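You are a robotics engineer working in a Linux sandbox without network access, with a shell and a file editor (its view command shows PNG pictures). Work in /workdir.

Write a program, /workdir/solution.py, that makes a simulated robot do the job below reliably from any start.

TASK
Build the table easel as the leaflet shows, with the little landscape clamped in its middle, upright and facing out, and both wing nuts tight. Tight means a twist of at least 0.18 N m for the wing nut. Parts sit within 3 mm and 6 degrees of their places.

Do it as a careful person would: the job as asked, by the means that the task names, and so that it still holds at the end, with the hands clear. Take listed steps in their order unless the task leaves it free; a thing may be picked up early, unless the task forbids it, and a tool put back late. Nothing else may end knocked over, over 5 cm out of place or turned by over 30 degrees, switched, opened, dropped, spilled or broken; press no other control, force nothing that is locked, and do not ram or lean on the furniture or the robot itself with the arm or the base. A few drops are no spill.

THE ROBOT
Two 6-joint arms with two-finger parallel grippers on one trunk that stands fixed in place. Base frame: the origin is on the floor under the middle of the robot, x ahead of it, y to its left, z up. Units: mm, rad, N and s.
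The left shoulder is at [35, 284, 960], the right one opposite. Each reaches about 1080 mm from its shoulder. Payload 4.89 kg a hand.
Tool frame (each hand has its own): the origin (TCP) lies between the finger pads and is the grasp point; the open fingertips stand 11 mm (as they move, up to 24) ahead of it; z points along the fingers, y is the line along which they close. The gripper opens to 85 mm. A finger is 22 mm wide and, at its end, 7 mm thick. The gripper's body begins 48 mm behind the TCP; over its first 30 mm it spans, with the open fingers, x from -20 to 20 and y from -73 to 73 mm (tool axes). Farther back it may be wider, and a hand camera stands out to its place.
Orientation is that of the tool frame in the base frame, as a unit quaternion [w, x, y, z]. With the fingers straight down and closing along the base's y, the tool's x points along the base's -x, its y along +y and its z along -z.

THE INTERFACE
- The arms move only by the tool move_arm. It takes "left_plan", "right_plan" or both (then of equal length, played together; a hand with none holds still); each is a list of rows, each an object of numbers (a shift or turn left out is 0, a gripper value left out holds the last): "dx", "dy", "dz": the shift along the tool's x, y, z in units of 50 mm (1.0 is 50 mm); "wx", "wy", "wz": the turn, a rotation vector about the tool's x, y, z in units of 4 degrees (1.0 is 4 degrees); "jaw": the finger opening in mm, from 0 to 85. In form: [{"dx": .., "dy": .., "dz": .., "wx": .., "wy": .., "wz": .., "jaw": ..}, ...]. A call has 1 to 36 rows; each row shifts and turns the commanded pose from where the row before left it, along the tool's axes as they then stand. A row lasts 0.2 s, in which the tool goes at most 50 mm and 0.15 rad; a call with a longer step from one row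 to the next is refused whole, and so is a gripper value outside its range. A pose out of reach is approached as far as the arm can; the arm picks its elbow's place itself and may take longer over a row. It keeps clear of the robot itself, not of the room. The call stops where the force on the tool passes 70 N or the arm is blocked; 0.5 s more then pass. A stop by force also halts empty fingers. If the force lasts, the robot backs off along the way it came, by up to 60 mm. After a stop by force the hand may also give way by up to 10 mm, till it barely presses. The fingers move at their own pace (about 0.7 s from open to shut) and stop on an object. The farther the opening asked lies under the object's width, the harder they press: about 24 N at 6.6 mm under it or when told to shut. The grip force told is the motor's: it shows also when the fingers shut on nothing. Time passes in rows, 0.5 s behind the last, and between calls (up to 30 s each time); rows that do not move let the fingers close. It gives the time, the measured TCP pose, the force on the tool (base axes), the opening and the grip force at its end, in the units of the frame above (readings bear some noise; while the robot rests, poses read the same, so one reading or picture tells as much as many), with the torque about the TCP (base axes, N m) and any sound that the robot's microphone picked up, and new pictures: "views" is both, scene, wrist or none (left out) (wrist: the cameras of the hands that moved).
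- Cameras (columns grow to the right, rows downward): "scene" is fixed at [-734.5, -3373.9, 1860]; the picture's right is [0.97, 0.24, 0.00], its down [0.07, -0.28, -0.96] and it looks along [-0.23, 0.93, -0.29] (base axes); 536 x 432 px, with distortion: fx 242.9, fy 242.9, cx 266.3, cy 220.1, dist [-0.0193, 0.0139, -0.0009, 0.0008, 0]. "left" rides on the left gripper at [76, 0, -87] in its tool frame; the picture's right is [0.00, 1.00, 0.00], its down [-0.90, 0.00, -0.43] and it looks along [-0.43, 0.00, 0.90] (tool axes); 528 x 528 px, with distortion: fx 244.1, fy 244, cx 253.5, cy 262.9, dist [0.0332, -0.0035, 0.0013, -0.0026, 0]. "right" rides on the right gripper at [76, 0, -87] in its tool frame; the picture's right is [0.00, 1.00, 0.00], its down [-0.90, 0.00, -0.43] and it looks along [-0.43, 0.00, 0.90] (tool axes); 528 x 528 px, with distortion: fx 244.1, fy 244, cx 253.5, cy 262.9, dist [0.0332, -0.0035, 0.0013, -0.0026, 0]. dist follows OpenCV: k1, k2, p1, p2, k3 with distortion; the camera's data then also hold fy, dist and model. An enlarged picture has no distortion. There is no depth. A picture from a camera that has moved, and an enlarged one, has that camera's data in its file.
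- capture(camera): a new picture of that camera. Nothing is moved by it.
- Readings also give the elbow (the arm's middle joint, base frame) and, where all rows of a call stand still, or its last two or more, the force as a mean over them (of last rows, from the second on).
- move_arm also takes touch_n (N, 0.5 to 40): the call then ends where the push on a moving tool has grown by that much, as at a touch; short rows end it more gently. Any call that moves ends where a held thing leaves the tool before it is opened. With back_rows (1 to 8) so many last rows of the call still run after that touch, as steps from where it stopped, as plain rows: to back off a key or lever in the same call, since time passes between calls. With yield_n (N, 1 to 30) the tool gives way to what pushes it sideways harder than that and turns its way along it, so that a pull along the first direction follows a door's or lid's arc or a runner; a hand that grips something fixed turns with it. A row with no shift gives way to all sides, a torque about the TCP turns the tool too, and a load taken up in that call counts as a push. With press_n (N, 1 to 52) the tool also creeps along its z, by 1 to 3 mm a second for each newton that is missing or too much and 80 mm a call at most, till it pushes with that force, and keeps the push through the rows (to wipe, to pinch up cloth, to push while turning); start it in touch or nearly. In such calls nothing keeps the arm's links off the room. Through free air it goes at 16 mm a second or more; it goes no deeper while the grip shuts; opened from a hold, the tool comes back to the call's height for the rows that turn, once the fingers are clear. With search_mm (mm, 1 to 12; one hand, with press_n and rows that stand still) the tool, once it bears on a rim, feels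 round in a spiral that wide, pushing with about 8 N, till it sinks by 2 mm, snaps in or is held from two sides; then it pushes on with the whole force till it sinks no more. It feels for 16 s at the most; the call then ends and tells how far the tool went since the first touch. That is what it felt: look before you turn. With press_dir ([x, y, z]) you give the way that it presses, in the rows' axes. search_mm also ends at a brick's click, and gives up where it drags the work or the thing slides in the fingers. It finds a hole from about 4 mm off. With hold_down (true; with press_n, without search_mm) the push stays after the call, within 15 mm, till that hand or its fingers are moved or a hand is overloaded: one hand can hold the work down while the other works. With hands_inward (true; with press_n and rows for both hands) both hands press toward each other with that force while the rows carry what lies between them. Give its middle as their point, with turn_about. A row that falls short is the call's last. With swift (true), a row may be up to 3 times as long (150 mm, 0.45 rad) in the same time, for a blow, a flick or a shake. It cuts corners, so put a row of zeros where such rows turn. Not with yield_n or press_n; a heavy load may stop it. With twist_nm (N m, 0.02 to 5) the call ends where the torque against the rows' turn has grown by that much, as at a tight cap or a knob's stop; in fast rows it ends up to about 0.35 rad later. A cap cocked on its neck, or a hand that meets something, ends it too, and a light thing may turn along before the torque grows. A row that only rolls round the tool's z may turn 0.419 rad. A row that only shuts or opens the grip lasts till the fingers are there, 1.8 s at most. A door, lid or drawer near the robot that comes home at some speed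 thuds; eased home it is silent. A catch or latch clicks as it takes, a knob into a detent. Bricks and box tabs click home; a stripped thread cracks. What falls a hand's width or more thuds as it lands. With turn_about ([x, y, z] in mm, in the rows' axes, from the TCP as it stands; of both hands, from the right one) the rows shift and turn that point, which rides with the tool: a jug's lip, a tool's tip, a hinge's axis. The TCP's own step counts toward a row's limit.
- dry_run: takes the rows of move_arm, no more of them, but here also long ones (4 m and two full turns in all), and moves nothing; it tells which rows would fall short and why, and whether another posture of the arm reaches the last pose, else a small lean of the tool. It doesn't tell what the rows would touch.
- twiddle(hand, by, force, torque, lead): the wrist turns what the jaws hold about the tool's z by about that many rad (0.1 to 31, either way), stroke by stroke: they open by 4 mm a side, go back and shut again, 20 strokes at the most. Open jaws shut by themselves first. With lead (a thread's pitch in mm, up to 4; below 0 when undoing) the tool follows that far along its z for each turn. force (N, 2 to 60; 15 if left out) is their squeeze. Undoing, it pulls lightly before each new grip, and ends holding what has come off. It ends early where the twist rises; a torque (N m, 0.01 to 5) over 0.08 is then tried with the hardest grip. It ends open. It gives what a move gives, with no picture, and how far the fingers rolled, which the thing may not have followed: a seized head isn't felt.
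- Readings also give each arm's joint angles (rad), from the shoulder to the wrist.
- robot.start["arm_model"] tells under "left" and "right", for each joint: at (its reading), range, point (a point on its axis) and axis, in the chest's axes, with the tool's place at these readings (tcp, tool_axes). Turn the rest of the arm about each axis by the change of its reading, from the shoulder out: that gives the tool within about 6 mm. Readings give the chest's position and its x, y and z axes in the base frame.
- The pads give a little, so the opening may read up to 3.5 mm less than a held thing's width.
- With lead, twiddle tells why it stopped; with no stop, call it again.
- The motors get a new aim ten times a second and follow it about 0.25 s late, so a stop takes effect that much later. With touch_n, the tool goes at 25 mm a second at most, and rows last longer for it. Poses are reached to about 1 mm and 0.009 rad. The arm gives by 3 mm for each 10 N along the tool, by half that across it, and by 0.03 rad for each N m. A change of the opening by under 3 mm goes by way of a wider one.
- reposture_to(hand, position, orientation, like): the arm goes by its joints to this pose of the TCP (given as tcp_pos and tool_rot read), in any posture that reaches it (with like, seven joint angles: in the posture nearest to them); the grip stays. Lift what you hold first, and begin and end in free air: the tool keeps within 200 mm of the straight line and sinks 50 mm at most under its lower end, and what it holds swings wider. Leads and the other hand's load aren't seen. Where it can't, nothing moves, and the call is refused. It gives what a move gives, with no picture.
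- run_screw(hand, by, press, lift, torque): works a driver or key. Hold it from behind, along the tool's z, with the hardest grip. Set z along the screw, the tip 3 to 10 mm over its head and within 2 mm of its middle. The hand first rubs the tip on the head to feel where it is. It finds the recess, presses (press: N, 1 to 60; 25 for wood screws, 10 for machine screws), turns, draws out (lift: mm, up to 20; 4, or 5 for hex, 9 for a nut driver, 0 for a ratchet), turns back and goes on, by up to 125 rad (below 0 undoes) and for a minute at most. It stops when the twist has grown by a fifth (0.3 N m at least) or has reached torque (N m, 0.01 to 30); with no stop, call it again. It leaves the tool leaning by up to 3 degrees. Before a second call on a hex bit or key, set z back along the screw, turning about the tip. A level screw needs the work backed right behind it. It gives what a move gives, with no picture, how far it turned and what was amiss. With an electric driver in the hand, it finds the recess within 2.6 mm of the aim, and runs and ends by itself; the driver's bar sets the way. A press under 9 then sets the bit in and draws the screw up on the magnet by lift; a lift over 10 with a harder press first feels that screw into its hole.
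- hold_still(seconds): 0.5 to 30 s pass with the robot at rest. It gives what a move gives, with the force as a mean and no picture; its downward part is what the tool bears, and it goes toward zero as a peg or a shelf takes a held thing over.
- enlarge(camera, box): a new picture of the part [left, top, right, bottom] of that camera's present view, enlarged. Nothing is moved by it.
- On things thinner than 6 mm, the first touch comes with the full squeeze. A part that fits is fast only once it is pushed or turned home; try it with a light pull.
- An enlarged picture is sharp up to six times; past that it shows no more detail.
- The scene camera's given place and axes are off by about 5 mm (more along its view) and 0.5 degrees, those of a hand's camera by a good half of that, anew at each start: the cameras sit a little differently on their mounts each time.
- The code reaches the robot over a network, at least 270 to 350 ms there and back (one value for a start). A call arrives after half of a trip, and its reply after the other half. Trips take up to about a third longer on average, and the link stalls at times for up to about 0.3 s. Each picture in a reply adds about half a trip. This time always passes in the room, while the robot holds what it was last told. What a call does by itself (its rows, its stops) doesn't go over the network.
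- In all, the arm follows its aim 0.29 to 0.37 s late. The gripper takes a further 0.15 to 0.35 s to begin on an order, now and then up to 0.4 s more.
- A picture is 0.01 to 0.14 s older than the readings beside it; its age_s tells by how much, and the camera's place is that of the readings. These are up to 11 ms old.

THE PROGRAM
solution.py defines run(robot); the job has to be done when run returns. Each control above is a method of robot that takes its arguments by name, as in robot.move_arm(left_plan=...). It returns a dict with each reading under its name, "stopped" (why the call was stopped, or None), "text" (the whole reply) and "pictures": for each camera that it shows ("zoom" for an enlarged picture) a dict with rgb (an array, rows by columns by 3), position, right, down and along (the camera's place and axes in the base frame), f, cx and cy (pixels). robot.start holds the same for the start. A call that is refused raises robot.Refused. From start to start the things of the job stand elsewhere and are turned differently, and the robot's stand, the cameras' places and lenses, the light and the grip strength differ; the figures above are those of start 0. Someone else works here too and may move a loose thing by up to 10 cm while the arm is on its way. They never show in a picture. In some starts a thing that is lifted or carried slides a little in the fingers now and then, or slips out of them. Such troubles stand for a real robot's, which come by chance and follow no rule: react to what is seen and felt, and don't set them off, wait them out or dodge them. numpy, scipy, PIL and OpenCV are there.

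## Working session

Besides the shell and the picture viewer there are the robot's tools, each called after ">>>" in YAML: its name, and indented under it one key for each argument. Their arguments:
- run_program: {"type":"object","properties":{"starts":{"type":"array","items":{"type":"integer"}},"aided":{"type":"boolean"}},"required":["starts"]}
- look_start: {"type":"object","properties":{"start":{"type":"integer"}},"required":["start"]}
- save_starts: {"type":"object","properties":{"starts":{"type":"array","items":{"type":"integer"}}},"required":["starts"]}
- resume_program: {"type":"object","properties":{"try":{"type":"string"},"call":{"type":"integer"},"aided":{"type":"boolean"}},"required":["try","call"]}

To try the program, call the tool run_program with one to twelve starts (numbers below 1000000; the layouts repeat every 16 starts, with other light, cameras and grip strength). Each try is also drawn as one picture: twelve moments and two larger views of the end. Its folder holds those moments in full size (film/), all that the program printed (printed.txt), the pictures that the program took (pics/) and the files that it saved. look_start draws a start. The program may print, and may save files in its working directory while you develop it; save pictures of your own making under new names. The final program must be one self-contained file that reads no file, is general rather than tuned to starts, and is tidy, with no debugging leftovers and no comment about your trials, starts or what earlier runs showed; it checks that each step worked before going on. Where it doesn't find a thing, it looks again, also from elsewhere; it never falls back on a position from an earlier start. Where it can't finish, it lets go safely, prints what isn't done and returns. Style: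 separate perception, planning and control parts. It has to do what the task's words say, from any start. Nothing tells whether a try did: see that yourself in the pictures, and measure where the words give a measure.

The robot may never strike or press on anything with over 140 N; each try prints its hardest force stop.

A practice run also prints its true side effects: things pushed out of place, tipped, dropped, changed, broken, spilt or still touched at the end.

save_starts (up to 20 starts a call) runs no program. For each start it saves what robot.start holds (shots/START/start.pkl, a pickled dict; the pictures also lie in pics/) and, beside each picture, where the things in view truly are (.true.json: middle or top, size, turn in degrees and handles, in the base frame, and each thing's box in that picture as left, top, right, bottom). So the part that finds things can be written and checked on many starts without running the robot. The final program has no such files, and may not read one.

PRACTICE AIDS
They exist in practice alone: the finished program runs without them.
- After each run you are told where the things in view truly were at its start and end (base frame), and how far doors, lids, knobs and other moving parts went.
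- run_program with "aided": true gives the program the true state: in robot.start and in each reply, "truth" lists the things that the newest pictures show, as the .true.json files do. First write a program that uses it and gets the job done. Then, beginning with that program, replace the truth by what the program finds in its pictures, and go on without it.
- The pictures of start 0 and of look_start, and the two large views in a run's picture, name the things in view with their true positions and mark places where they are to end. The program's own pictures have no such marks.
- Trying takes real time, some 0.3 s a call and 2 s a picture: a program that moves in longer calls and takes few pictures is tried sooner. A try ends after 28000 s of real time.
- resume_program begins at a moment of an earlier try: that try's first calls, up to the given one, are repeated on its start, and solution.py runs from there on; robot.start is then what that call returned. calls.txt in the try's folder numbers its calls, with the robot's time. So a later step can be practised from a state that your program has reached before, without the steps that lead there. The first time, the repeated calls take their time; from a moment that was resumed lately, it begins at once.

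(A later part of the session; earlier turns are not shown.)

View /workdir/runs/002_start1/pics/000_left.png

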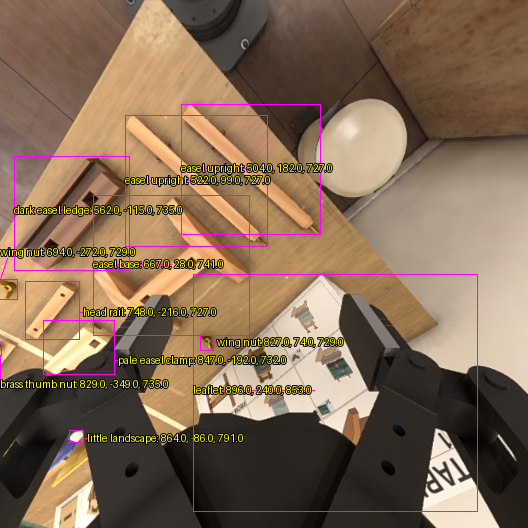

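View /workdir/runs/002_start1/pics/000_right.png

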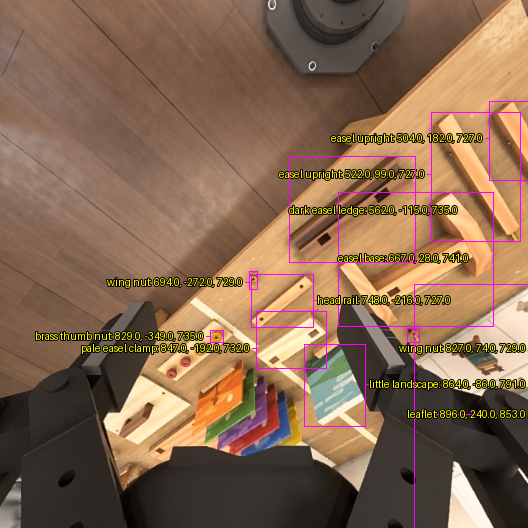

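```bash
cd /workdir; cat > truth_tab.py <<'E'
import json,glob,pickle
for s in range(16):
    th={}
    for c in ['left','right','scene']:
        for t in json.load(open(f'shots/{s}/pics/000_{c}.true.json'))['things']:
            th[(t['name'],tuple(t['centre']))]=t
    d=pickle.load(open(f'shots/{s}/start.pkl','rb'))
    print('== start',s,'L',d['left_tcp_pos'],'R',d['right_tcp_pos'],'chest',d['chest position'],d['chest axes'][0], 'scene',d['pictures']['scene']['position'])
    for k in sorted(th):
        t=th[k]
        print('   ',t['name'],t['centre'],t['size'],t['yaw'],t['tilt'])
E
python3 truth_tab.py; python3 -c "
import pickle,numpy as np,cv2
for c in ['left','right']:
    ims=[pickle.load(open(f'shots/{s}/start.pkl','rb'))['pictures'][c]['rgb'] for s in range(16)]
    ims=[cv2.resize(i,(440,440),interpolation=cv2.INTER_AREA) for i in ims]
    M=np.vstack([np.hstack(ims[r*4:r*4+4]) for r in range(4)])
    cv2.imwrite(f'pics/all_{c}.png',M[...,::-1])
"
```

```text
== start 0 L [623.3, 181.3, 1069.0] R [617.3, -355.3, 1003.4] chest [-0.1, 0.2, 960.1] [1.0, 0.0, 0.0] scene [ -734.5 -3373.9  1860. ]
    brass thumb nut [829.0, -349.0, 735.0] [26.0, 26.0, 15.0] -45.0 0
    brass thumb nut [866.0, -387.0, 735.0] [26.0, 26.0, 15.0] -45.0 0
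    dark easel ledge [562.0, -71.0, 735.0] [200.0, 53.0, 30.0] -30.0 0
    easel base [694.0, 40.0, 741.0] [208.0, 180.0, 42.0] -40.0 0
    easel upright [448.0, 138.0, 727.0] [32.0, 14.0, 267.0] -44.0 90
    easel upright [537.0, 112.0, 727.0] [32.0, 14.0, 267.0] -49.0 90
    fibre washer [903.0, -424.0, 739.0] [24.0, 24.0, 4.0] -45.0 0
    fibre washer [938.0, -459.0, 739.0] [24.0, 24.0, 4.0] -45.0 0
    fittings board [885.0, -406.0, 728.0] [200.0, 56.0, 17.0] -45.0 0
    head rail [703.0, -225.0, 727.0] [150.0, 24.0, 14.0] -51.0 0
    leaflet [886.0, 231.0, 853.0] [420.0, 193.0, 265.0] -47.0 0
    little landscape [897.0, -72.0, 791.0] [180.0, 16.0, 130.0] -56.0 0
    orange oil study [965.0, -348.0, 776.0] [150.0, 4.0, 100.0] -45.0 2
    pale easel clamp [802.0, -156.0, 732.0] [150.0, 53.0, 24.0] -43.0 0
    wing nut [898.0, -264.0, 729.0] [39.0, 15.0, 19.0] 57.0 0
    wing nut [902.0, -197.0, 729.0] [39.0, 15.0, 19.0] 46.0 0
== start 1 L [532.8, 173.9, 1031.8] R [534.7, -274.7, 1063.8] chest [-0.1, 0.2, 960.1] [1.0, 0.0, 0.0] scene [ 1442.6 -2025.5  2182.9]
    brass thumb nut [829.0, -349.0, 735.0] [26.0, 26.0, 15.0] -45.0 0
    dark easel ledge [562.0, -115.0, 735.0] [200.0, 53.0, 30.0] -48.0 0
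    easel base [667.0, 28.0, 741.0] [208.0, 180.0, 42.0] -50.0 0
    easel upright [504.0, 182.0, 727.0] [32.0, 14.0, 267.0] -41.0 90
    easel upright [522.0, 99.0, 727.0] [32.0, 14.0, 267.0] -44.0 90
    head rail [748.0, -216.0, 727.0] [150.0, 24.0, 14.0] -44.0 0
    leaflet [896.0, 240.0, 853.0] [420.0, 193.0, 265.0] -39.0 0
    little landscape [864.0, -86.0, 791.0] [180.0, 16.0, 130.0] -42.0 0
    pale easel clamp [847.0, -192.0, 732.0] [150.0, 53.0, 24.0] -47.0 0
    wing nut [694.0, -272.0, 729.0] [39.0, 15.0, 19.0] 174.0 0
    wing nut [827.0, 74.0, 729.0] [39.0, 15.0, 19.0] 33.0 0
== start 2 L [470.1, -63.4, 972.0] R [208.1, -914.6, 1076.8] chest [-0.0, 0.2, 960.2] [1.0, 0.0, 0.0] scene [-2457.  -2043.8  2259.3]
    brass thumb nut [289.0, -886.0, 735.0] [26.0, 26.0, 15.0] -90.0 0
    brass thumb nut [289.0, -833.0, 735.0] [26.0, 26.0, 15.0] -90.0 0
    dark easel ledge [338.0, -489.0, 735.0] [200.0, 53.0, 30.0] -96.0 0
    easel base [497.0, -467.0, 741.0] [208.0, 180.0, 42.0] -89.0 0
    easel upright [374.0, -327.0, 727.0] [32.0, 14.0, 267.0] -89.0 90
    easel upright [409.0, -229.0, 727.0] [32.0, 14.0, 267.0] -85.0 90
    fibre washer [289.0, -988.0, 739.0] [24.0, 24.0, 4.0] -90.0 0
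    fibre washer [289.0, -938.0, 739.0] [24.0, 24.0, 4.0] -90.0 0
    fittings board [289.0, -913.0, 728.0] [200.0, 56.0, 17.0] -90.0 0
    green oil study [422.0, -928.0, 776.0] [150.0, 4.0, 100.0] -90.0 2
    head rail [304.0, -670.0, 727.0] [150.0, 24.0, 14.0] 158.0 0
    little landscape [541.0, -680.0, 791.0] [180.0, 16.0, 130.0] -86.0 0
    orange oil study [386.0, -928.0, 776.0] [150.0, 4.0, 100.0] -90.0 2
    pale easel clamp [424.0, -675.0, 732.0] [150.0, 53.0, 24.0] -90.0 0
    wing nut [294.0, -754.0, 729.0] [39.0, 15.0, 19.0] 170.0 0
    wing nut [471.0, -790.0, 729.0] [39.0, 15.0, 19.0] -48.0 0
== start 3 L [472.3, -43.1, 990.2] R [207.4, -916.4, 1049.0] chest [0.2, 0.0, 960.0] [1.0, -0.0002, 0.0] scene [-2210.1 -2268.   2015.3]
    brass thumb nut [289.0, -936.0, 735.0] [26.0, 26.0, 15.0] -90.0 0
    brass thumb nut [289.0, -883.0, 735.0] [26.0, 26.0, 15.0] -90.0 0
    dark easel ledge [341.0, -492.0, 735.0] [200.0, 53.0, 30.0] -100.0 0
    easel base [541.0, -512.0, 741.0] [208.0, 180.0, 42.0] 94.0 0
    easel upright [364.0, -264.0, 727.0] [32.0, 14.0, 267.0] -87.0 90
    easel upright [406.0, -341.0, 727.0] [32.0, 14.0, 267.0] -90.0 90
    fibre washer [289.0, -1038.0, 739.0] [24.0, 24.0, 4.0] -90.0 0
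    fibre washer [289.0, -988.0, 739.0] [24.0, 24.0, 4.0] -90.0 0
    fittings board [289.0, -963.0, 728.0] [200.0, 56.0, 17.0] -90.0 0
    green oil study [422.0, -978.0, 776.0] [150.0, 4.0, 100.0] -90.0 2
    head rail [311.0, -695.0, 727.0] [150.0, 24.0, 14.0] 86.0 0
    little landscape [547.0, -777.0, 791.0] [180.0, 16.0, 130.0] -72.0 0
    orange oil study [386.0, -978.0, 776.0] [150.0, 4.0, 100.0] -90.0 2
    pale easel clamp [437.0, -741.0, 732.0] [150.0, 53.0, 24.0] -93.0 0
    wing nut [248.0, -798.0, 729.0] [39.0, 15.0, 19.0] 80.0 0
    wing nut [371.0, -705.0, 729.0] [39.0, 15.0, 19.0] 122.0 0
== start 4 L [529.5, 183.9, 1075.6] R [508.9, -234.9, 1035.1] chest [-0.1, 0.0, 960.0] [1.0, 0.0, 0.0] scene [ 1510.4 -2178.5  1756.2]
    dark easel ledge [643.0, -38.0, 735.0] [200.0, 53.0, 30.0] -44.0 0
    easel base [745.0, 93.0, 741.0] [208.0, 180.0, 42.0] -142.0 0
    easel upright [499.0, 175.0, 727.0] [32.0, 14.0, 267.0] -43.0 90
    easel upright [511.0, 83.0, 727.0] [32.0, 14.0, 267.0] -46.0 90
    head rail [761.0, -217.0, 727.0] [150.0, 24.0, 14.0] -47.0 0
    leaflet [868.0, 288.0, 853.0] [420.0, 193.0, 265.0] -45.0 0
    little landscape [899.0, -91.0, 791.0] [180.0, 16.0, 130.0] -32.0 0
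    pale easel clamp [845.0, -157.0, 732.0] [150.0, 53.0, 24.0] -51.0 0
    wing nut [685.0, -292.0, 729.0] [39.0, 15.0, 19.0] 22.0 0
    wing nut [912.0, -10.0, 729.0] [39.0, 15.0, 19.0] 118.0 0
== start 5 L [633.2, 151.1, 1037.9] R [548.7, -354.9, 970.5] chest [0.0, 0.0, 959.8] [1.0, 0.0004, 0.0] scene [  295.4 -2860.7  2160.4]
    brass thumb nut [829.0, -349.0, 735.0] [26.0, 26.0, 15.0] -45.0 0
    brass thumb nut [866.0, -386.0, 735.0] [26.0, 26.0, 15.0] -45.0 0
    dark easel ledge [573.0, -97.0, 735.0] [200.0, 53.0, 30.0] -56.0 0
    easel base [696.0, 44.0, 741.0] [208.0, 180.0, 42.0] -41.0 0
    easel upright [503.0, 71.0, 727.0] [32.0, 14.0, 267.0] -42.0 90
    easel upright [509.0, 207.0, 727.0] [32.0, 14.0, 267.0] -40.0 90
    fibre washer [903.0, -423.0, 739.0] [24.0, 24.0, 4.0] -45.0 0
    fittings board [885.0, -406.0, 728.0] [200.0, 56.0, 17.0] -45.0 0
    head rail [765.0, -248.0, 727.0] [150.0, 24.0, 14.0] -59.0 0
    leaflet [912.0, 263.0, 853.0] [420.0, 193.0, 265.0] -47.0 0
    little landscape [920.0, -102.0, 791.0] [180.0, 16.0, 130.0] -56.0 0
    pale easel clamp [813.0, -145.0, 732.0] [150.0, 53.0, 24.0] -50.0 0
    wing nut [751.0, -329.0, 729.0] [39.0, 15.0, 19.0] -16.0 0
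    wing nut [885.0, -262.0, 729.0] [39.0, 15.0, 19.0] -13.0 0
== start 6 L [546.8, 124.2, 1056.3] R [636.6, -321.2, 992.2] chest [0.0, -0.1, 960.1] [1.0, 0.0, 0.0] scene [  741.8 -2906.4  2266. ]
    brass thumb nut [829.0, -349.0, 735.0] [26.0, 26.0, 15.0] -45.0 0
    brass thumb nut [866.0, -387.0, 735.0] [26.0, 26.0, 15.0] -45.0 0
    dark easel ledge [570.0, -55.0, 735.0] [200.0, 53.0, 30.0] -52.0 0
    easel base [700.0, 43.0, 741.0] [208.0, 180.0, 42.0] -49.0 0
    easel upright [511.0, 196.0, 727.0] [32.0, 14.0, 267.0] -50.0 90
    easel upright [522.0, 101.0, 727.0] [32.0, 14.0, 267.0] -47.0 90
    fibre washer [903.0, -424.0, 739.0] [24.0, 24.0, 4.0] -45.0 0
    fibre washer [938.0, -459.0, 739.0] [24.0, 24.0, 4.0] -45.0 0
    fittings board [885.0, -406.0, 728.0] [200.0, 56.0, 17.0] -45.0 0
    green oil study [990.0, -322.0, 776.0] [150.0, 4.0, 100.0] -45.0 2
    head rail [719.0, -233.0, 727.0] [150.0, 24.0, 14.0] 144.0 0
    little landscape [909.0, -76.0, 791.0] [180.0, 16.0, 130.0] -26.0 0
    orange oil study [965.0, -348.0, 776.0] [150.0, 4.0, 100.0] -45.0 2
    pale easel clamp [791.0, -173.0, 732.0] [150.0, 53.0, 24.0] -44.0 0
    wing nut [563.0, -169.0, 729.0] [39.0, 15.0, 19.0] 2.0 0
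    wing nut [867.0, -304.0, 729.0] [39.0, 15.0, 19.0] -24.0 0
== start 7 L [582.1, 200.3, 1007.1] R [708.5, -313.0, 972.7] chest [0.1, 0.0, 959.9] [1.0, 0.0004, 0.0] scene [ -774.5 -3675.9  2031. ]
    brass thumb nut [829.0, -349.0, 735.0] [26.0, 26.0, 15.0] -45.0 0
    brass thumb nut [866.0, -386.0, 735.0] [26.0, 26.0, 15.0] -45.0 0
    dark easel ledge [469.0, -66.0, 735.0] [200.0, 53.0, 30.0] -45.0 0
    easel base [684.0, 38.0, 741.0] [208.0, 180.0, 42.0] -51.0 0
    easel upright [523.0, 215.0, 727.0] [32.0, 14.0, 267.0] -51.0 90
    easel upright [552.0, 127.0, 727.0] [32.0, 14.0, 267.0] -45.0 90
    fibre washer [903.0, -423.0, 739.0] [24.0, 24.0, 4.0] -45.0 0
    fittings board [885.0, -406.0, 728.0] [200.0, 56.0, 17.0] -45.0 0
    green oil study [990.0, -322.0, 776.0] [150.0, 4.0, 100.0] -45.0 2
    head rail [695.0, -171.0, 727.0] [150.0, 24.0, 14.0] -141.0 0
    little landscape [910.0, -63.0, 791.0] [180.0, 16.0, 130.0] -44.0 0
    orange oil study [965.0, -348.0, 776.0] [150.0, 4.0, 100.0] -45.0 2
    pale easel clamp [857.0, -172.0, 732.0] [150.0, 53.0, 24.0] -61.0 0
    purple oil study [1016.0, -297.0, 776.0] [150.0, 4.0, 100.0] -45.0 2
    wing nut [555.0, -13.0, 729.0] [39.0, 15.0, 19.0] -41.0 0
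    wing nut [775.0, -228.0, 729.0] [39.0, 15.0, 19.0] -28.0 0
== start 8 L [560.4, -12.3, 1015.2] R [207.7, -912.7, 1049.4] chest [-0.0, -0.0, 960.0] [1.0, 0.0, 0.0] scene [ -667.8 -2259.6  2023. ]
    brass thumb nut [339.0, -936.0, 735.0] [26.0, 26.0, 15.0] -90.0 0
    brass thumb nut [339.0, -883.0, 735.0] [26.0, 26.0, 15.0] -90.0 0
    dark easel ledge [325.0, -508.0, 735.0] [200.0, 53.0, 30.0] 108.0 0
    easel base [524.0, -506.0, 741.0] [208.0, 180.0, 42.0] -91.0 0
    easel upright [448.0, -367.0, 727.0] [32.0, 14.0, 267.0] -90.0 90
    easel upright [481.0, -297.0, 727.0] [32.0, 14.0, 267.0] -99.0 90
    fibre washer [339.0, -1038.0, 739.0] [24.0, 24.0, 4.0] -90.0 0
    fibre washer [339.0, -988.0, 739.0] [24.0, 24.0, 4.0] -90.0 0
    fittings board [339.0, -963.0, 728.0] [200.0, 56.0, 17.0] -90.0 0
    green oil study [472.0, -978.0, 776.0] [150.0, 4.0, 100.0] -90.0 2
    head rail [377.0, -763.0, 727.0] [150.0, 24.0, 14.0] -99.0 0
    little landscape [578.0, -719.0, 791.0] [180.0, 16.0, 130.0] -89.0 0
    orange oil study [436.0, -978.0, 776.0] [150.0, 4.0, 100.0] -90.0 2
    pale easel clamp [474.0, -724.0, 732.0] [150.0, 53.0, 24.0] 87.0 0
    wing nut [302.0, -720.0, 729.0] [39.0, 15.0, 19.0] 124.0 0
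    wing nut [316.0, -820.0, 729.0] [39.0, 15.0, 19.0] 18.0 0
== start 9 L [542.9, 139.0, 1034.7] R [600.1, -255.2, 984.1] chest [0.1, 0.1, 960.0] [1.0, 0.0, 0.0] scene [  745.4 -3073.   1757.5]
    brass thumb nut [829.0, -349.0, 735.0] [26.0, 26.0, 15.0] -45.0 0
    brass thumb nut [866.0, -387.0, 735.0] [26.0, 26.0, 15.0] -45.0 0
    dark easel ledge [545.0, -105.0, 735.0] [200.0, 53.0, 30.0] -42.0 0
    easel base [682.0, 34.0, 741.0] [208.0, 180.0, 42.0] 31.0 0
    easel upright [493.0, 146.0, 727.0] [32.0, 14.0, 267.0] -44.0 90
    easel upright [520.0, 90.0, 727.0] [32.0, 14.0, 267.0] -42.0 90
    fibre washer [903.0, -424.0, 739.0] [24.0, 24.0, 4.0] -45.0 0
    fittings board [885.0, -406.0, 728.0] [200.0, 56.0, 17.0] -45.0 0
    green oil study [990.0, -322.0, 776.0] [150.0, 4.0, 100.0] -45.0 2
    head rail [780.0, -218.0, 727.0] [150.0, 24.0, 14.0] -47.0 0
    leaflet [874.0, 175.0, 853.0] [420.0, 193.0, 265.0] -45.0 0
    little landscape [934.0, -92.0, 791.0] [180.0, 16.0, 130.0] -40.0 0
    orange oil study [965.0, -348.0, 776.0] [150.0, 4.0, 100.0] -45.0 2
    pale easel clamp [860.0, -176.0, 732.0] [150.0, 53.0, 24.0] 126.0 0
    wing nut [652.0, -208.0, 729.0] [39.0, 15.0, 19.0] 111.0 0
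    wing nut [719.0, -320.0, 729.0] [39.0, 15.0, 19.0] -54.0 0
== start 10 L [654.9, 251.0, 1060.3] R [589.8, -243.6, 1056.9] chest [0.0, 0.0, 959.8] [1.0, 0.0, 0.0] scene [ -762.8 -3215.8  2252.6]
    brass thumb nut [829.0, -349.0, 735.0] [26.0, 26.0, 15.0] -45.0 0
    brass thumb nut [866.0, -387.0, 735.0] [26.0, 26.0, 15.0] -45.0 0
    dark easel ledge [555.0, -95.0, 735.0] [200.0, 53.0, 30.0] 140.0 0
    easel base [691.0, 38.0, 741.0] [208.0, 180.0, 42.0] -36.0 0
    easel upright [544.0, 121.0, 727.0] [32.0, 14.0, 267.0] -46.0 90
    easel upright [544.0, 223.0, 727.0] [32.0, 14.0, 267.0] -41.0 90
    head rail [777.0, -249.0, 727.0] [150.0, 24.0, 14.0] -65.0 0
    leaflet [904.0, 210.0, 853.0] [420.0, 193.0, 265.0] -42.0 0
    little landscape [930.0, -62.0, 791.0] [180.0, 16.0, 130.0] -38.0 0
    pale easel clamp [812.0, -142.0, 732.0] [150.0, 53.0, 24.0] -45.0 0
    wing nut [656.0, -247.0, 729.0] [39.0, 15.0, 19.0] 67.0 0
    wing nut [835.0, -65.0, 729.0] [39.0, 15.0, 19.0] -88.0 0
== start 11 L [559.0, -39.9, 1071.7] R [207.4, -915.8, 1067.6] chest [0.3, 0.1, 960.0] [1.0, -0.0002, 0.0] scene [-1586.3 -2477.9  1629.5]
    brass thumb nut [289.0, -886.0, 735.0] [26.0, 26.0, 15.0] -90.0 0
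    brass thumb nut [289.0, -833.0, 735.0] [26.0, 26.0, 15.0] -90.0 0
    dark easel ledge [245.0, -440.0, 735.0] [200.0, 53.0, 30.0] -88.0 0
    easel base [449.0, -446.0, 741.0] [208.0, 180.0, 42.0] -88.0 0
    easel upright [401.0, -296.0, 727.0] [32.0, 14.0, 267.0] -89.0 90
    easel upright [460.0, -232.0, 727.0] [32.0, 14.0, 267.0] -89.0 90
    fibre washer [289.0, -988.0, 739.0] [24.0, 24.0, 4.0] -90.0 0
    fibre washer [289.0, -938.0, 739.0] [24.0, 24.0, 4.0] -90.0 0
    fittings board [289.0, -913.0, 728.0] [200.0, 56.0, 17.0] -90.0 0
    green oil study [422.0, -928.0, 776.0] [150.0, 4.0, 100.0] -90.0 2
    head rail [317.0, -714.0, 727.0] [150.0, 24.0, 14.0] -104.0 0
    little landscape [596.0, -621.0, 791.0] [180.0, 16.0, 130.0] -80.0 0
    orange oil study [386.0, -928.0, 776.0] [150.0, 4.0, 100.0] -90.0 2
    pale easel clamp [458.0, -716.0, 732.0] [150.0, 53.0, 24.0] -76.0 0
    wing nut [231.0, -733.0, 729.0] [39.0, 15.0, 19.0] 144.0 0
    wing nut [319.0, -595.0, 729.0] [39.0, 15.0, 19.0] 161.0 0
== start 12 L [609.0, 227.8, 991.2] R [569.0, -254.7, 972.3] chest [-0.1, -0.0, 959.9] [1.0, 0.0, 0.0] scene [   29.5 -3521.5  1723.3]
    brass thumb nut [829.0, -349.0, 735.0] [26.0, 26.0, 15.0] -45.0 0
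    brass thumb nut [866.0, -387.0, 735.0] [26.0, 26.0, 15.0] -45.0 0
    dark easel ledge [589.0, -88.0, 735.0] [200.0, 53.0, 30.0] -40.0 0
    easel base [687.0, 57.0, 741.0] [208.0, 180.0, 42.0] -41.0 0
    easel upright [544.0, 123.0, 727.0] [32.0, 14.0, 267.0] -44.0 90
    easel upright [553.0, 218.0, 727.0] [32.0, 14.0, 267.0] -46.0 90
    fibre washer [903.0, -424.0, 739.0] [24.0, 24.0, 4.0] -45.0 0
    fittings board [885.0, -406.0, 728.0] [200.0, 56.0, 17.0] -45.0 0
    head rail [762.0, -221.0, 727.0] [150.0, 24.0, 14.0] -42.0 0
    leaflet [914.0, 223.0, 853.0] [420.0, 193.0, 265.0] -47.0 0
    little landscape [955.0, -35.0, 791.0] [180.0, 16.0, 130.0] -48.0 0
    pale easel clamp [867.0, -150.0, 732.0] [150.0, 53.0, 24.0] -48.0 0
    wing nut [734.0, -307.0, 729.0] [39.0, 15.0, 19.0] -133.0 0
    wing nut [845.0, -39.0, 729.0] [39.0, 15.0, 19.0] -38.0 0
== start 13 L [604.7, 243.4, 1052.9] R [616.7, -344.4, 980.7] chest [-0.0, -0.0, 960.1] [1.0, 0.0, 0.0] scene [  877.3 -2417.9  1829.6]
    brass thumb nut [829.0, -349.0, 735.0] [26.0, 26.0, 15.0] -45.0 0
    brass thumb nut [866.0, -387.0, 735.0] [26.0, 26.0, 15.0] -45.0 0
    dark easel ledge [582.0, -123.0, 735.0] [200.0, 53.0, 30.0] -41.0 0
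    easel base [707.0, 46.0, 741.0] [208.0, 180.0, 42.0] 32.0 0
    easel upright [445.0, 139.0, 727.0] [32.0, 14.0, 267.0] -46.0 90
    easel upright [560.0, 125.0, 727.0] [32.0, 14.0, 267.0] -43.0 90
    fibre washer [903.0, -424.0, 739.0] [24.0, 24.0, 4.0] -45.0 0
    fibre washer [938.0, -459.0, 739.0] [24.0, 24.0, 4.0] -45.0 0
    fittings board [885.0, -406.0, 728.0] [200.0, 56.0, 17.0] -45.0 0
    head rail [745.0, -244.0, 727.0] [150.0, 24.0, 14.0] -49.0 0
    leaflet [875.0, 243.0, 853.0] [420.0, 193.0, 265.0] -40.0 0
    little landscape [942.0, -66.0, 791.0] [180.0, 16.0, 130.0] -33.0 0
    orange oil study [965.0, -348.0, 776.0] [150.0, 4.0, 100.0] -45.0 2
    pale easel clamp [825.0, -163.0, 732.0] [150.0, 53.0, 24.0] -46.0 0
    wing nut [704.0, -284.0, 729.0] [39.0, 15.0, 19.0] -158.0 0
    wing nut [750.0, -368.0, 729.0] [39.0, 15.0, 19.0] -27.0 0
== start 14 L [468.1, -76.4, 994.5] R [207.0, -922.6, 980.4] chest [0.0, -0.2, 959.9] [1.0, 0.0, 0.0] scene [ -772.4 -2238.8  2235.3]
    brass thumb nut [239.0, -936.0, 735.0] [26.0, 26.0, 15.0] -90.0 0
    brass thumb nut [239.0, -883.0, 735.0] [26.0, 26.0, 15.0] -90.0 0
    dark easel ledge [262.0, -606.0, 735.0] [200.0, 53.0, 30.0] -90.0 0
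    easel base [425.0, -508.0, 741.0] [208.0, 180.0, 42.0] 104.0 0
    easel upright [315.0, -295.0, 727.0] [32.0, 14.0, 267.0] -91.0 90
    easel upright [370.0, -347.0, 727.0] [32.0, 14.0, 267.0] -90.0 90
    fibre washer [239.0, -1038.0, 739.0] [24.0, 24.0, 4.0] -90.0 0
    fibre washer [239.0, -988.0, 739.0] [24.0, 24.0, 4.0] -90.0 0
    fittings board [239.0, -963.0, 728.0] [200.0, 56.0, 17.0] -90.0 0
    green oil study [372.0, -978.0, 776.0] [150.0, 4.0, 100.0] -90.0 2
    head rail [548.0, -734.0, 727.0] [150.0, 24.0, 14.0] 98.0 0
    little landscape [484.0, -735.0, 791.0] [180.0, 16.0, 130.0] -90.0 0
    orange oil study [336.0, -978.0, 776.0] [150.0, 4.0, 100.0] -90.0 2
    pale easel clamp [365.0, -787.0, 732.0] [150.0, 53.0, 24.0] -116.0 0
    wing nut [183.0, -767.0, 729.0] [39.0, 15.0, 19.0] -65.0 0
    wing nut [188.0, -663.0, 729.0] [39.0, 15.0, 19.0] 102.0 0
== start 15 L [559.5, -30.1, 979.6] R [206.6, -924.4, 1046.4] chest [0.0, -0.0, 960.0] [1.0, -0.0002, 0.0] scene [-2061.2 -2386.1  1779.9]
    brass thumb nut [289.0, -936.0, 735.0] [26.0, 26.0, 15.0] -90.0 0
    brass thumb nut [289.0, -883.0, 735.0] [26.0, 26.0, 15.0] -90.0 0
    dark easel ledge [283.0, -529.0, 735.0] [200.0, 53.0, 30.0] -69.0 0
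    easel base [476.0, -500.0, 741.0] [208.0, 180.0, 42.0] -90.0 0
    easel upright [402.0, -277.0, 727.0] [32.0, 14.0, 267.0] -87.0 90
    easel upright [415.0, -353.0, 727.0] [32.0, 14.0, 267.0] -88.0 90
    fibre washer [289.0, -1038.0, 739.0] [24.0, 24.0, 4.0] -90.0 0
    fibre washer [289.0, -988.0, 739.0] [24.0, 24.0, 4.0] -90.0 0
    fittings board [289.0, -963.0, 728.0] [200.0, 56.0, 17.0] -90.0 0
    green oil study [422.0, -978.0, 776.0] [150.0, 4.0, 100.0] -90.0 2
    head rail [237.0, -752.0, 727.0] [150.0, 24.0, 14.0] 79.0 0
    little landscape [568.0, -762.0, 791.0] [180.0, 16.0, 130.0] -81.0 0
    orange oil study [386.0, -978.0, 776.0] [150.0, 4.0, 100.0] -90.0 2
    pale easel clamp [457.0, -715.0, 732.0] [150.0, 53.0, 24.0] -116.0 0
    wing nut [335.0, -742.0, 729.0] [39.0, 15.0, 19.0] -59.0 0
    wing nut [426.0, -839.0, 729.0] [39.0, 15.0, 19.0] -103.0 0
```

View /workdir/pics/all_left.png

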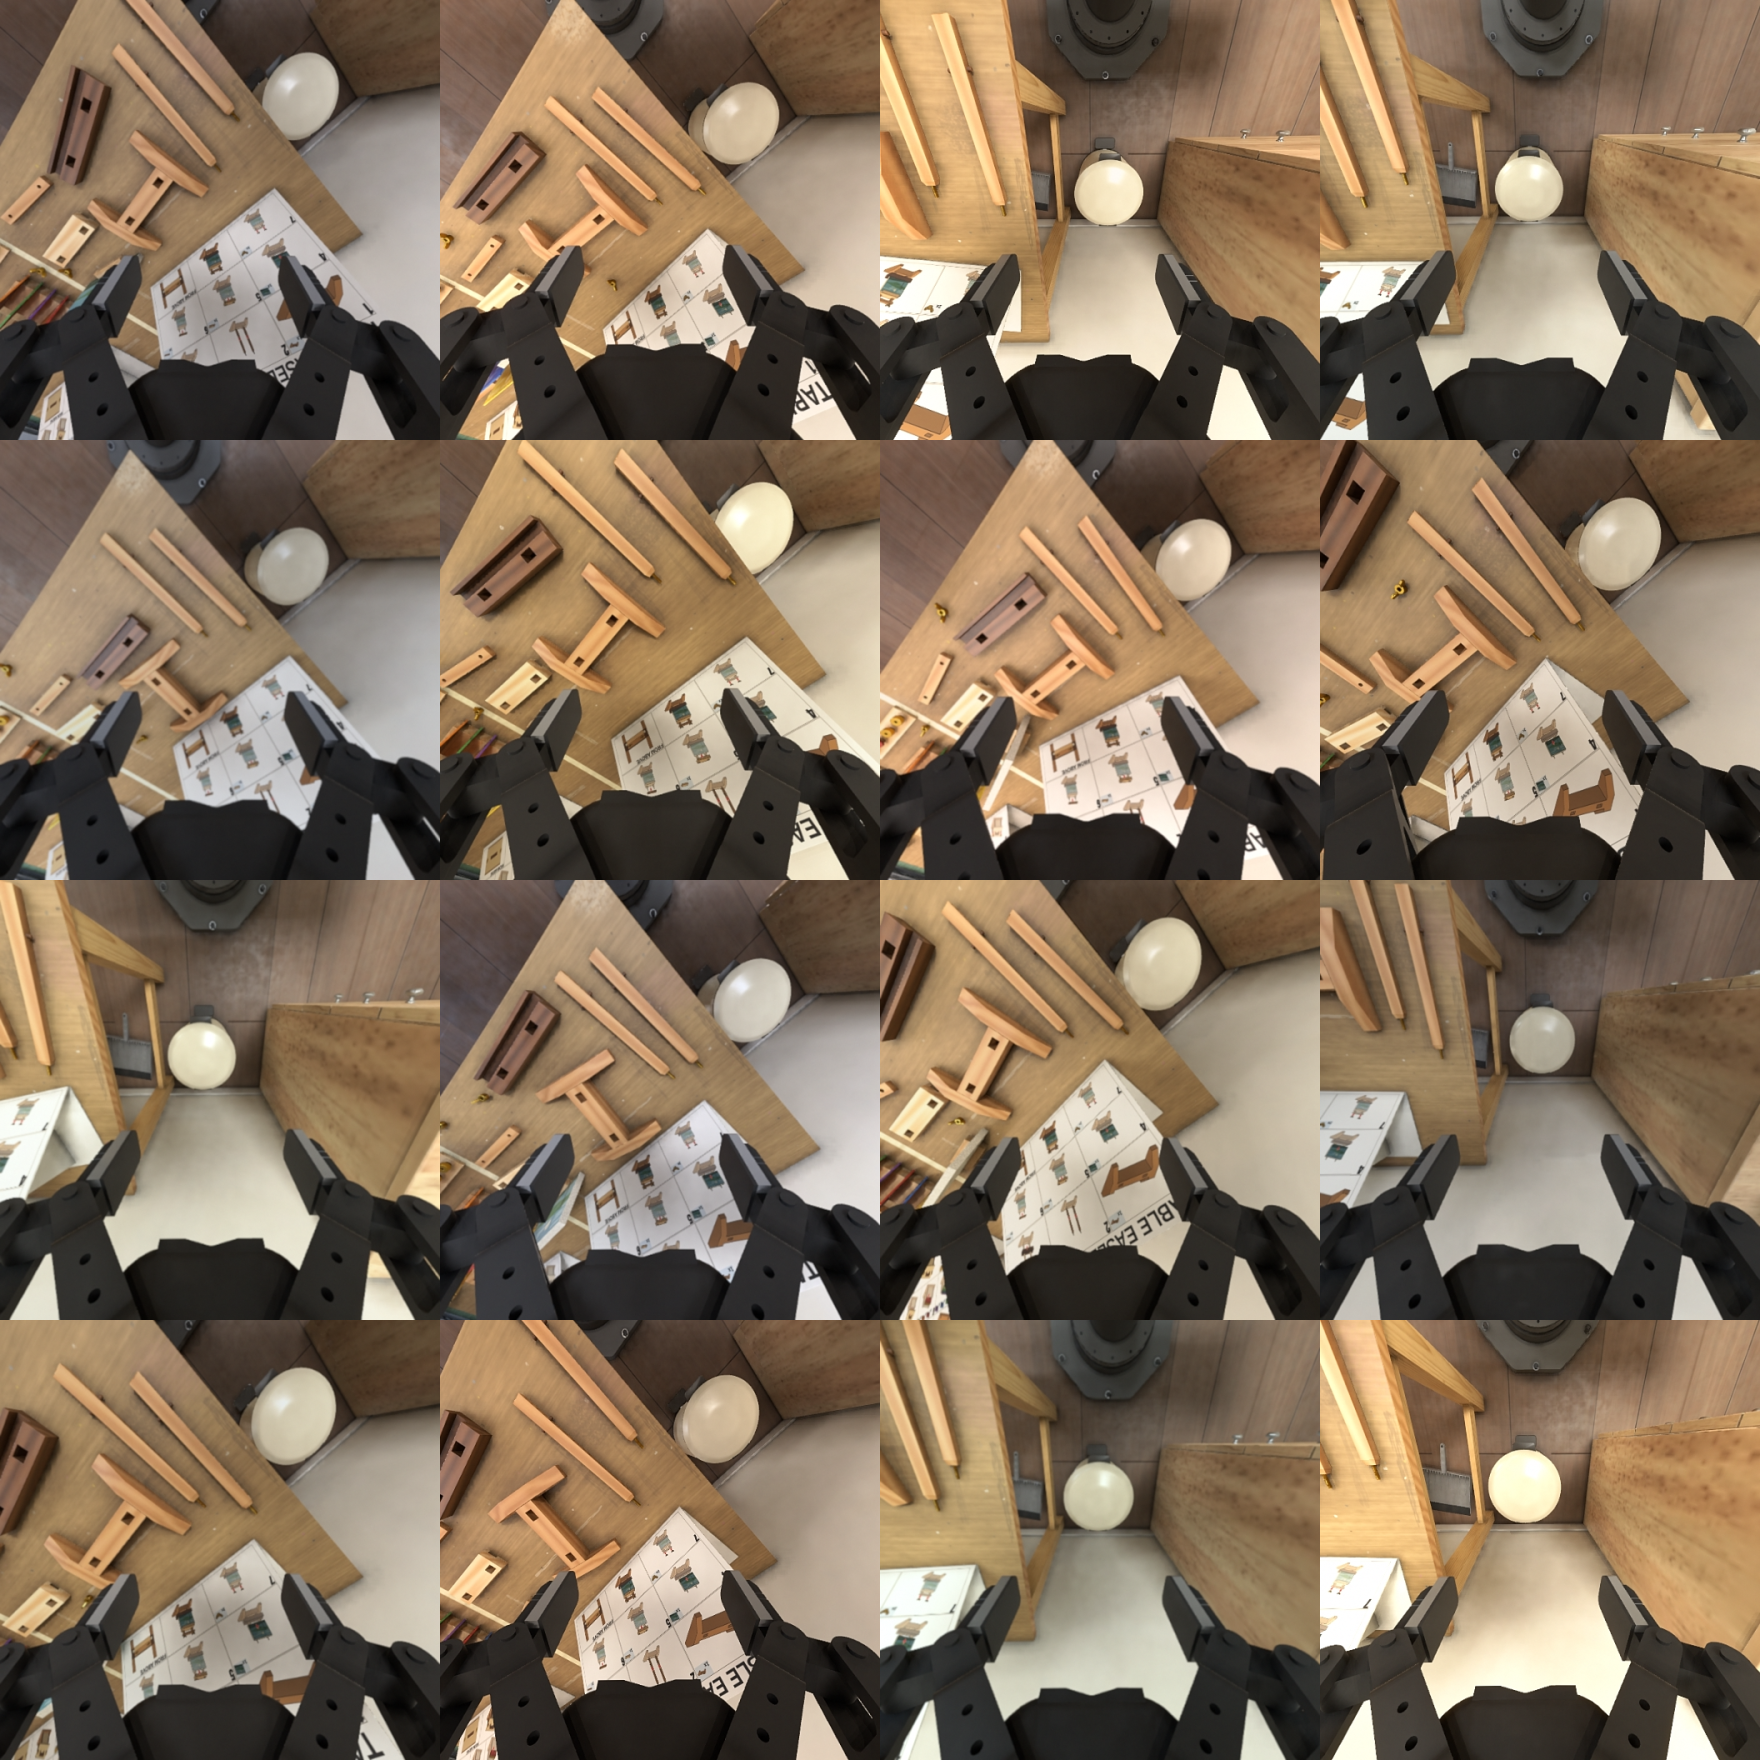

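View /workdir/pics/all_right.png

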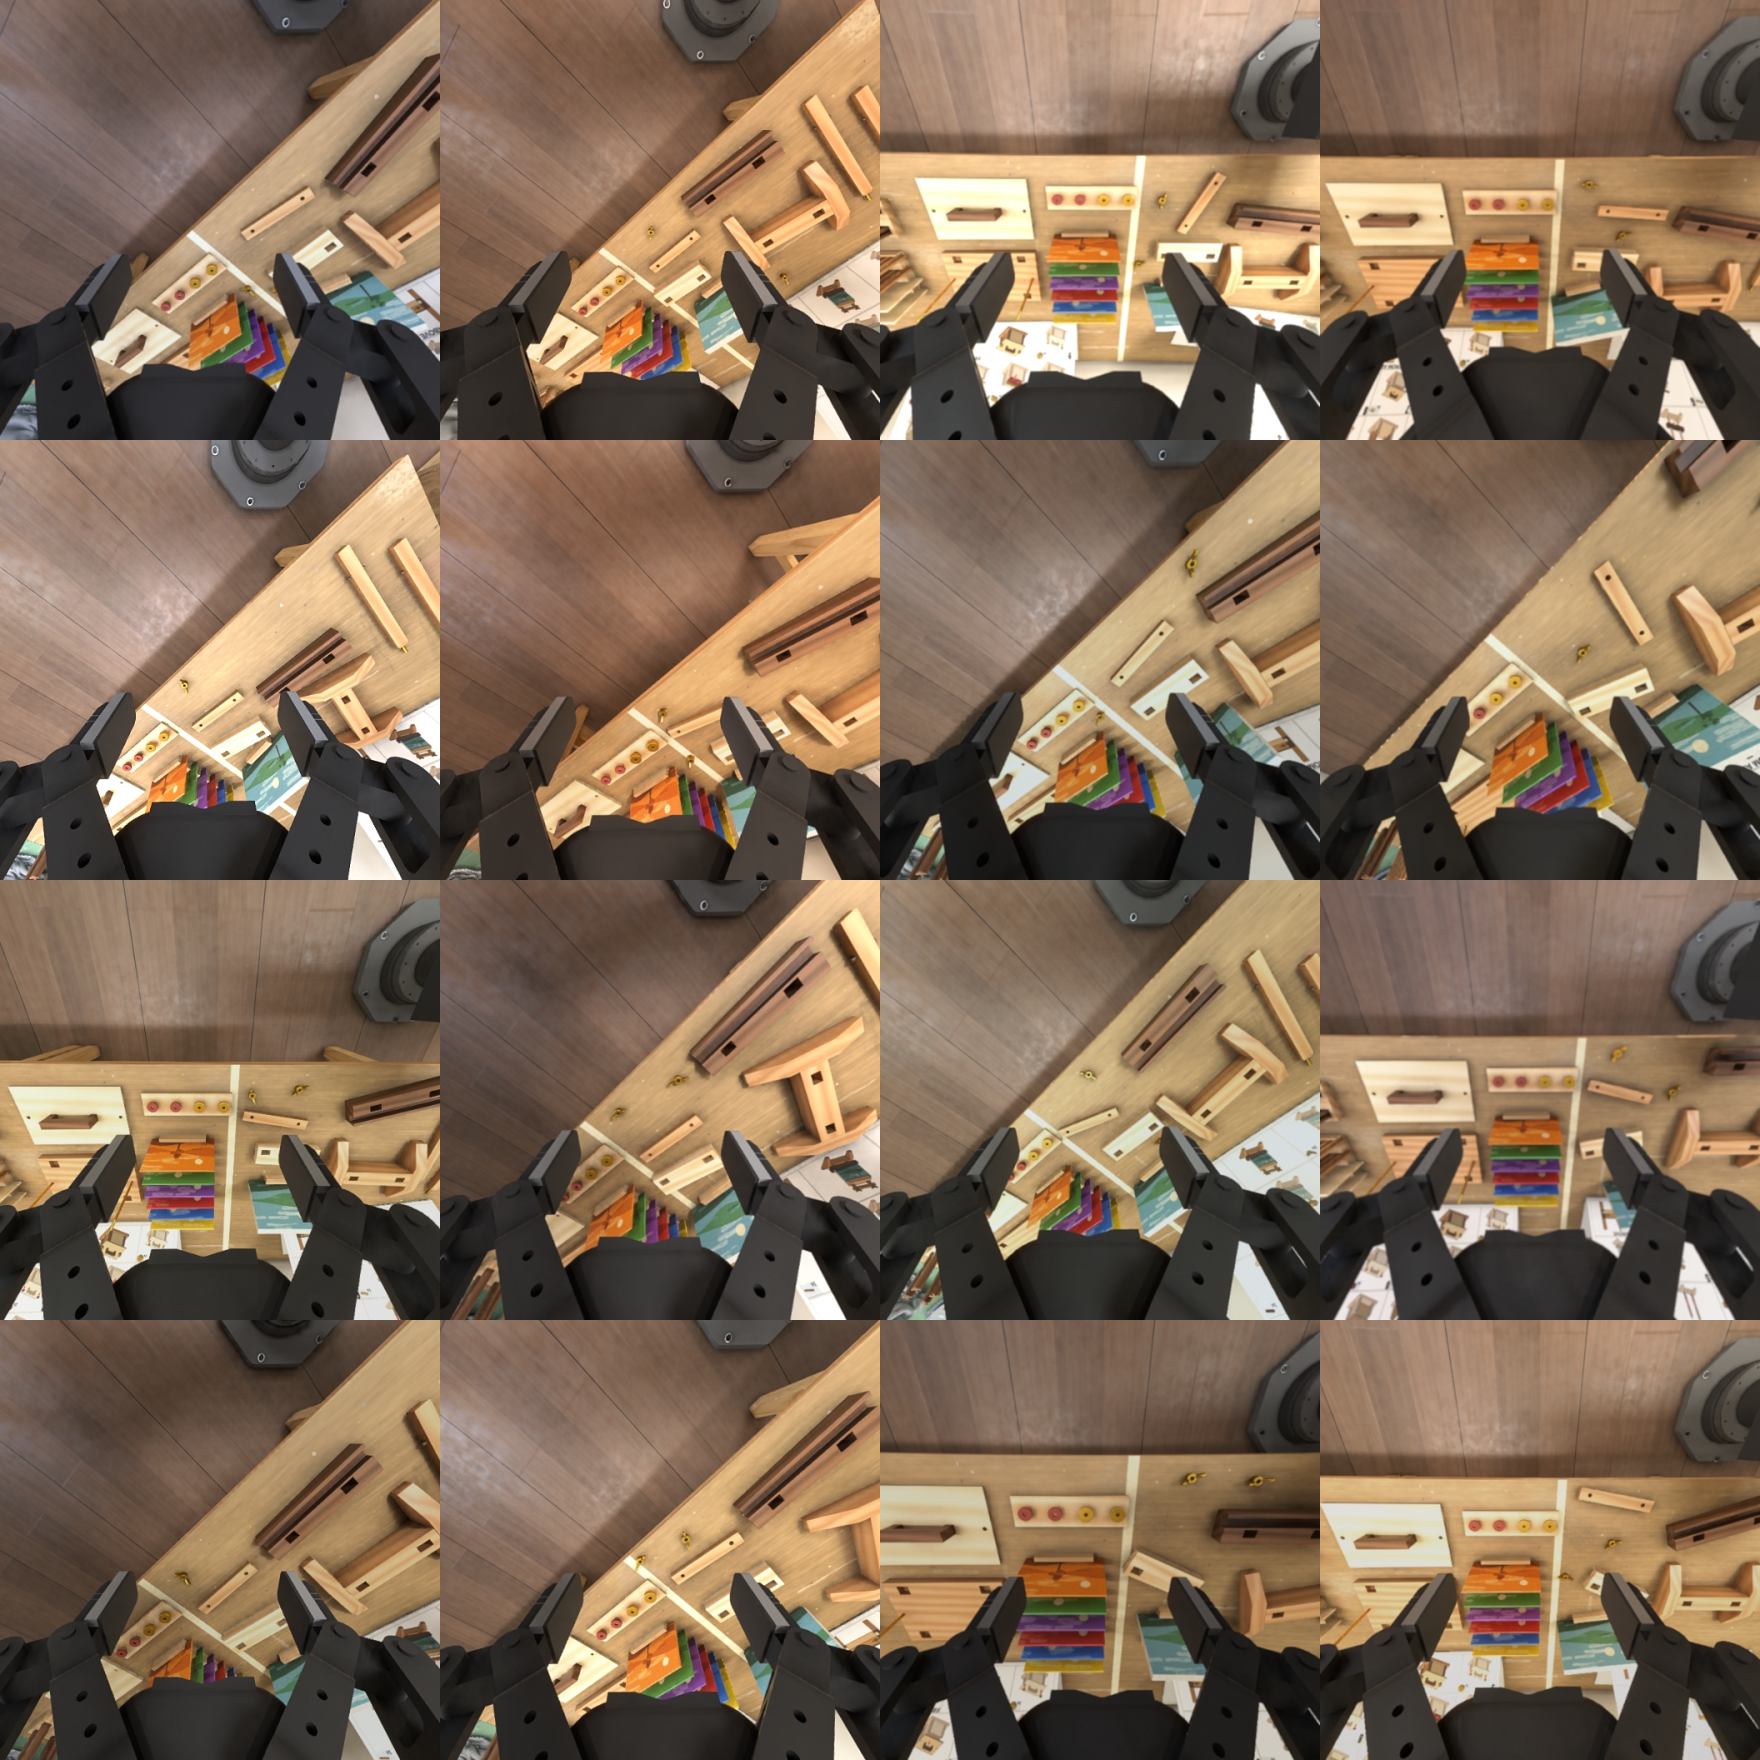

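```bash
mkdir -p /workdir/dev && cd /workdir; cat > dev/base.py <<'E'
import math, pickle
import numpy as np, cv2
from scipy.spatial.transform import Rotation as Rot

def quat_mat(q): return Rot.from_quat([q[1],q[2],q[3],q[0]]).as_matrix()
def mat_quat(R):
    x,y,z,w=Rot.from_matrix(R).as_quat(); return [float(w),float(x),float(y),float(z)]
def rz(d): return Rot.from_euler('z',d,degrees=True).as_matrix()
def ry(d): return Rot.from_euler('y',d,degrees=True).as_matrix()
def rx(d): return Rot.from_euler('x',d,degrees=True).as_matrix()
def down(xyaw,tilt=0):
    "fingers down, tool x (camera side) pointing to heading xyaw; tilt>0 swings fingers away from the camera side"
    return rz(xyaw)@np.diag([1.,-1,-1])@ry(-tilt)
CAM=np.array([76.,0,-87])

class Arm:
    def __init__(s,robot,side,st):
        s.r=robot; s.side=side; s.st=st
    @property
    def p(s): return np.array(s.st['last'][s.side+'_tcp_pos'],float)
    @property
    def R(s): return quat_mat(s.st['last'][s.side+'_tool_rot'])
    def get(s,k): return s.st['last'][s.side+'_'+k]
    def rows(s,p,R,step=45,ang=0.14,p0=None,R0=None):
        p0=s.p if p0 is None else p0; R0=s.R if R0 is None else R0
        w=Rot.from_matrix(R0.T@R).as_rotvec(); d=np.array(p)-p0
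        n=max(1,math.ceil(np.linalg.norm(d)/step),math.ceil(np.linalg.norm(w)/ang))
        out=[]; Rc=R0
        for i in range(n):
            l=Rc.T@d/n/50; a=np.degrees(w/n)/4
            out.append(dict(dx=l[0],dy=l[1],dz=l[2],wx=a[0],wy=a[1],wz=a[2]))
            Rc=Rc@Rot.from_rotvec(w/n).as_matrix()
        return [{k:float(v) for k,v in r.items()} for r in out]
    def run(s,rows,**kw):
        for i in range(0,len(rows),36):
            rep=s.r.move_arm(**{s.side+'_plan':rows[i:i+36]},**kw)
            s.st['last']={**s.st['last'],**rep}
            if rep['stopped']: print('STOPPED',rep['stopped']); break
        return rep
    def go(s,p,R=None,jaw=None,step=45,**kw):
        R=s.R if R is None else R
        rows=s.rows(p,R,step)
        if jaw is not None: rows[0]['jaw']=jaw
        rep=s.run(rows,**kw)
        print(s.side,'go',np.round(p,1),'err',np.round(s.p-p,1),np.round(np.degrees(Rot.from_matrix(s.R@R.T).as_rotvec()),2),'F',s.get('ft_force'),'gap',s.get('finger_gap'),'t',rep['t'])
        return rep
    def jaw(s,w):
        rep=s.run([dict(jaw=w)]); print('jaw',w,s.get('finger_gap'),s.get('grasp_force')); return rep
    def cap(s,name=None):
        rep=s.r.capture(camera=s.side); pic=rep['pictures'][s.side]
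        if name: pickle.dump(pic,open(name+'.pkl','wb'))
        return pic
    def zoom(s,box,name=None):
        rep=s.r.enlarge(camera=s.side,box=[int(b) for b in box]); pic=rep['pictures']['zoom']
        if name: pickle.dump(pic,open(name+'.pkl','wb'))
        return pic
E
cat > dev/e1.py <<'E'
def run(robot):
    st={'last':robot.start}
    L=Arm(robot,'left',st); Rr=Arm(robot,'right',st)
    c=np.array([886,231,853.]); f=np.array([-0.731,-0.682,0])
    R=down(-137,45)
    cam=c+f*300+np.array([0,0,200])
    L.go(cam-R@CAM,R)
    rep=robot.capture(camera='left'); print({k:v for k,v in rep.items() if k!='pictures'})
    p=L.zoom([100,60,400,330]); print({k:(v if k!='rgb' else v.shape) for k,v in p.items()})
    for y in (60,150,240):
        for x in (90,200,310):
            p=L.zoom([x,y,x+120,y+120])
    print({k:(v if k!='rgb' else v.shape) for k,v in p.items()})
E
cat dev/base.py dev/e1.py > solution.py
```

```text
(no output)
```

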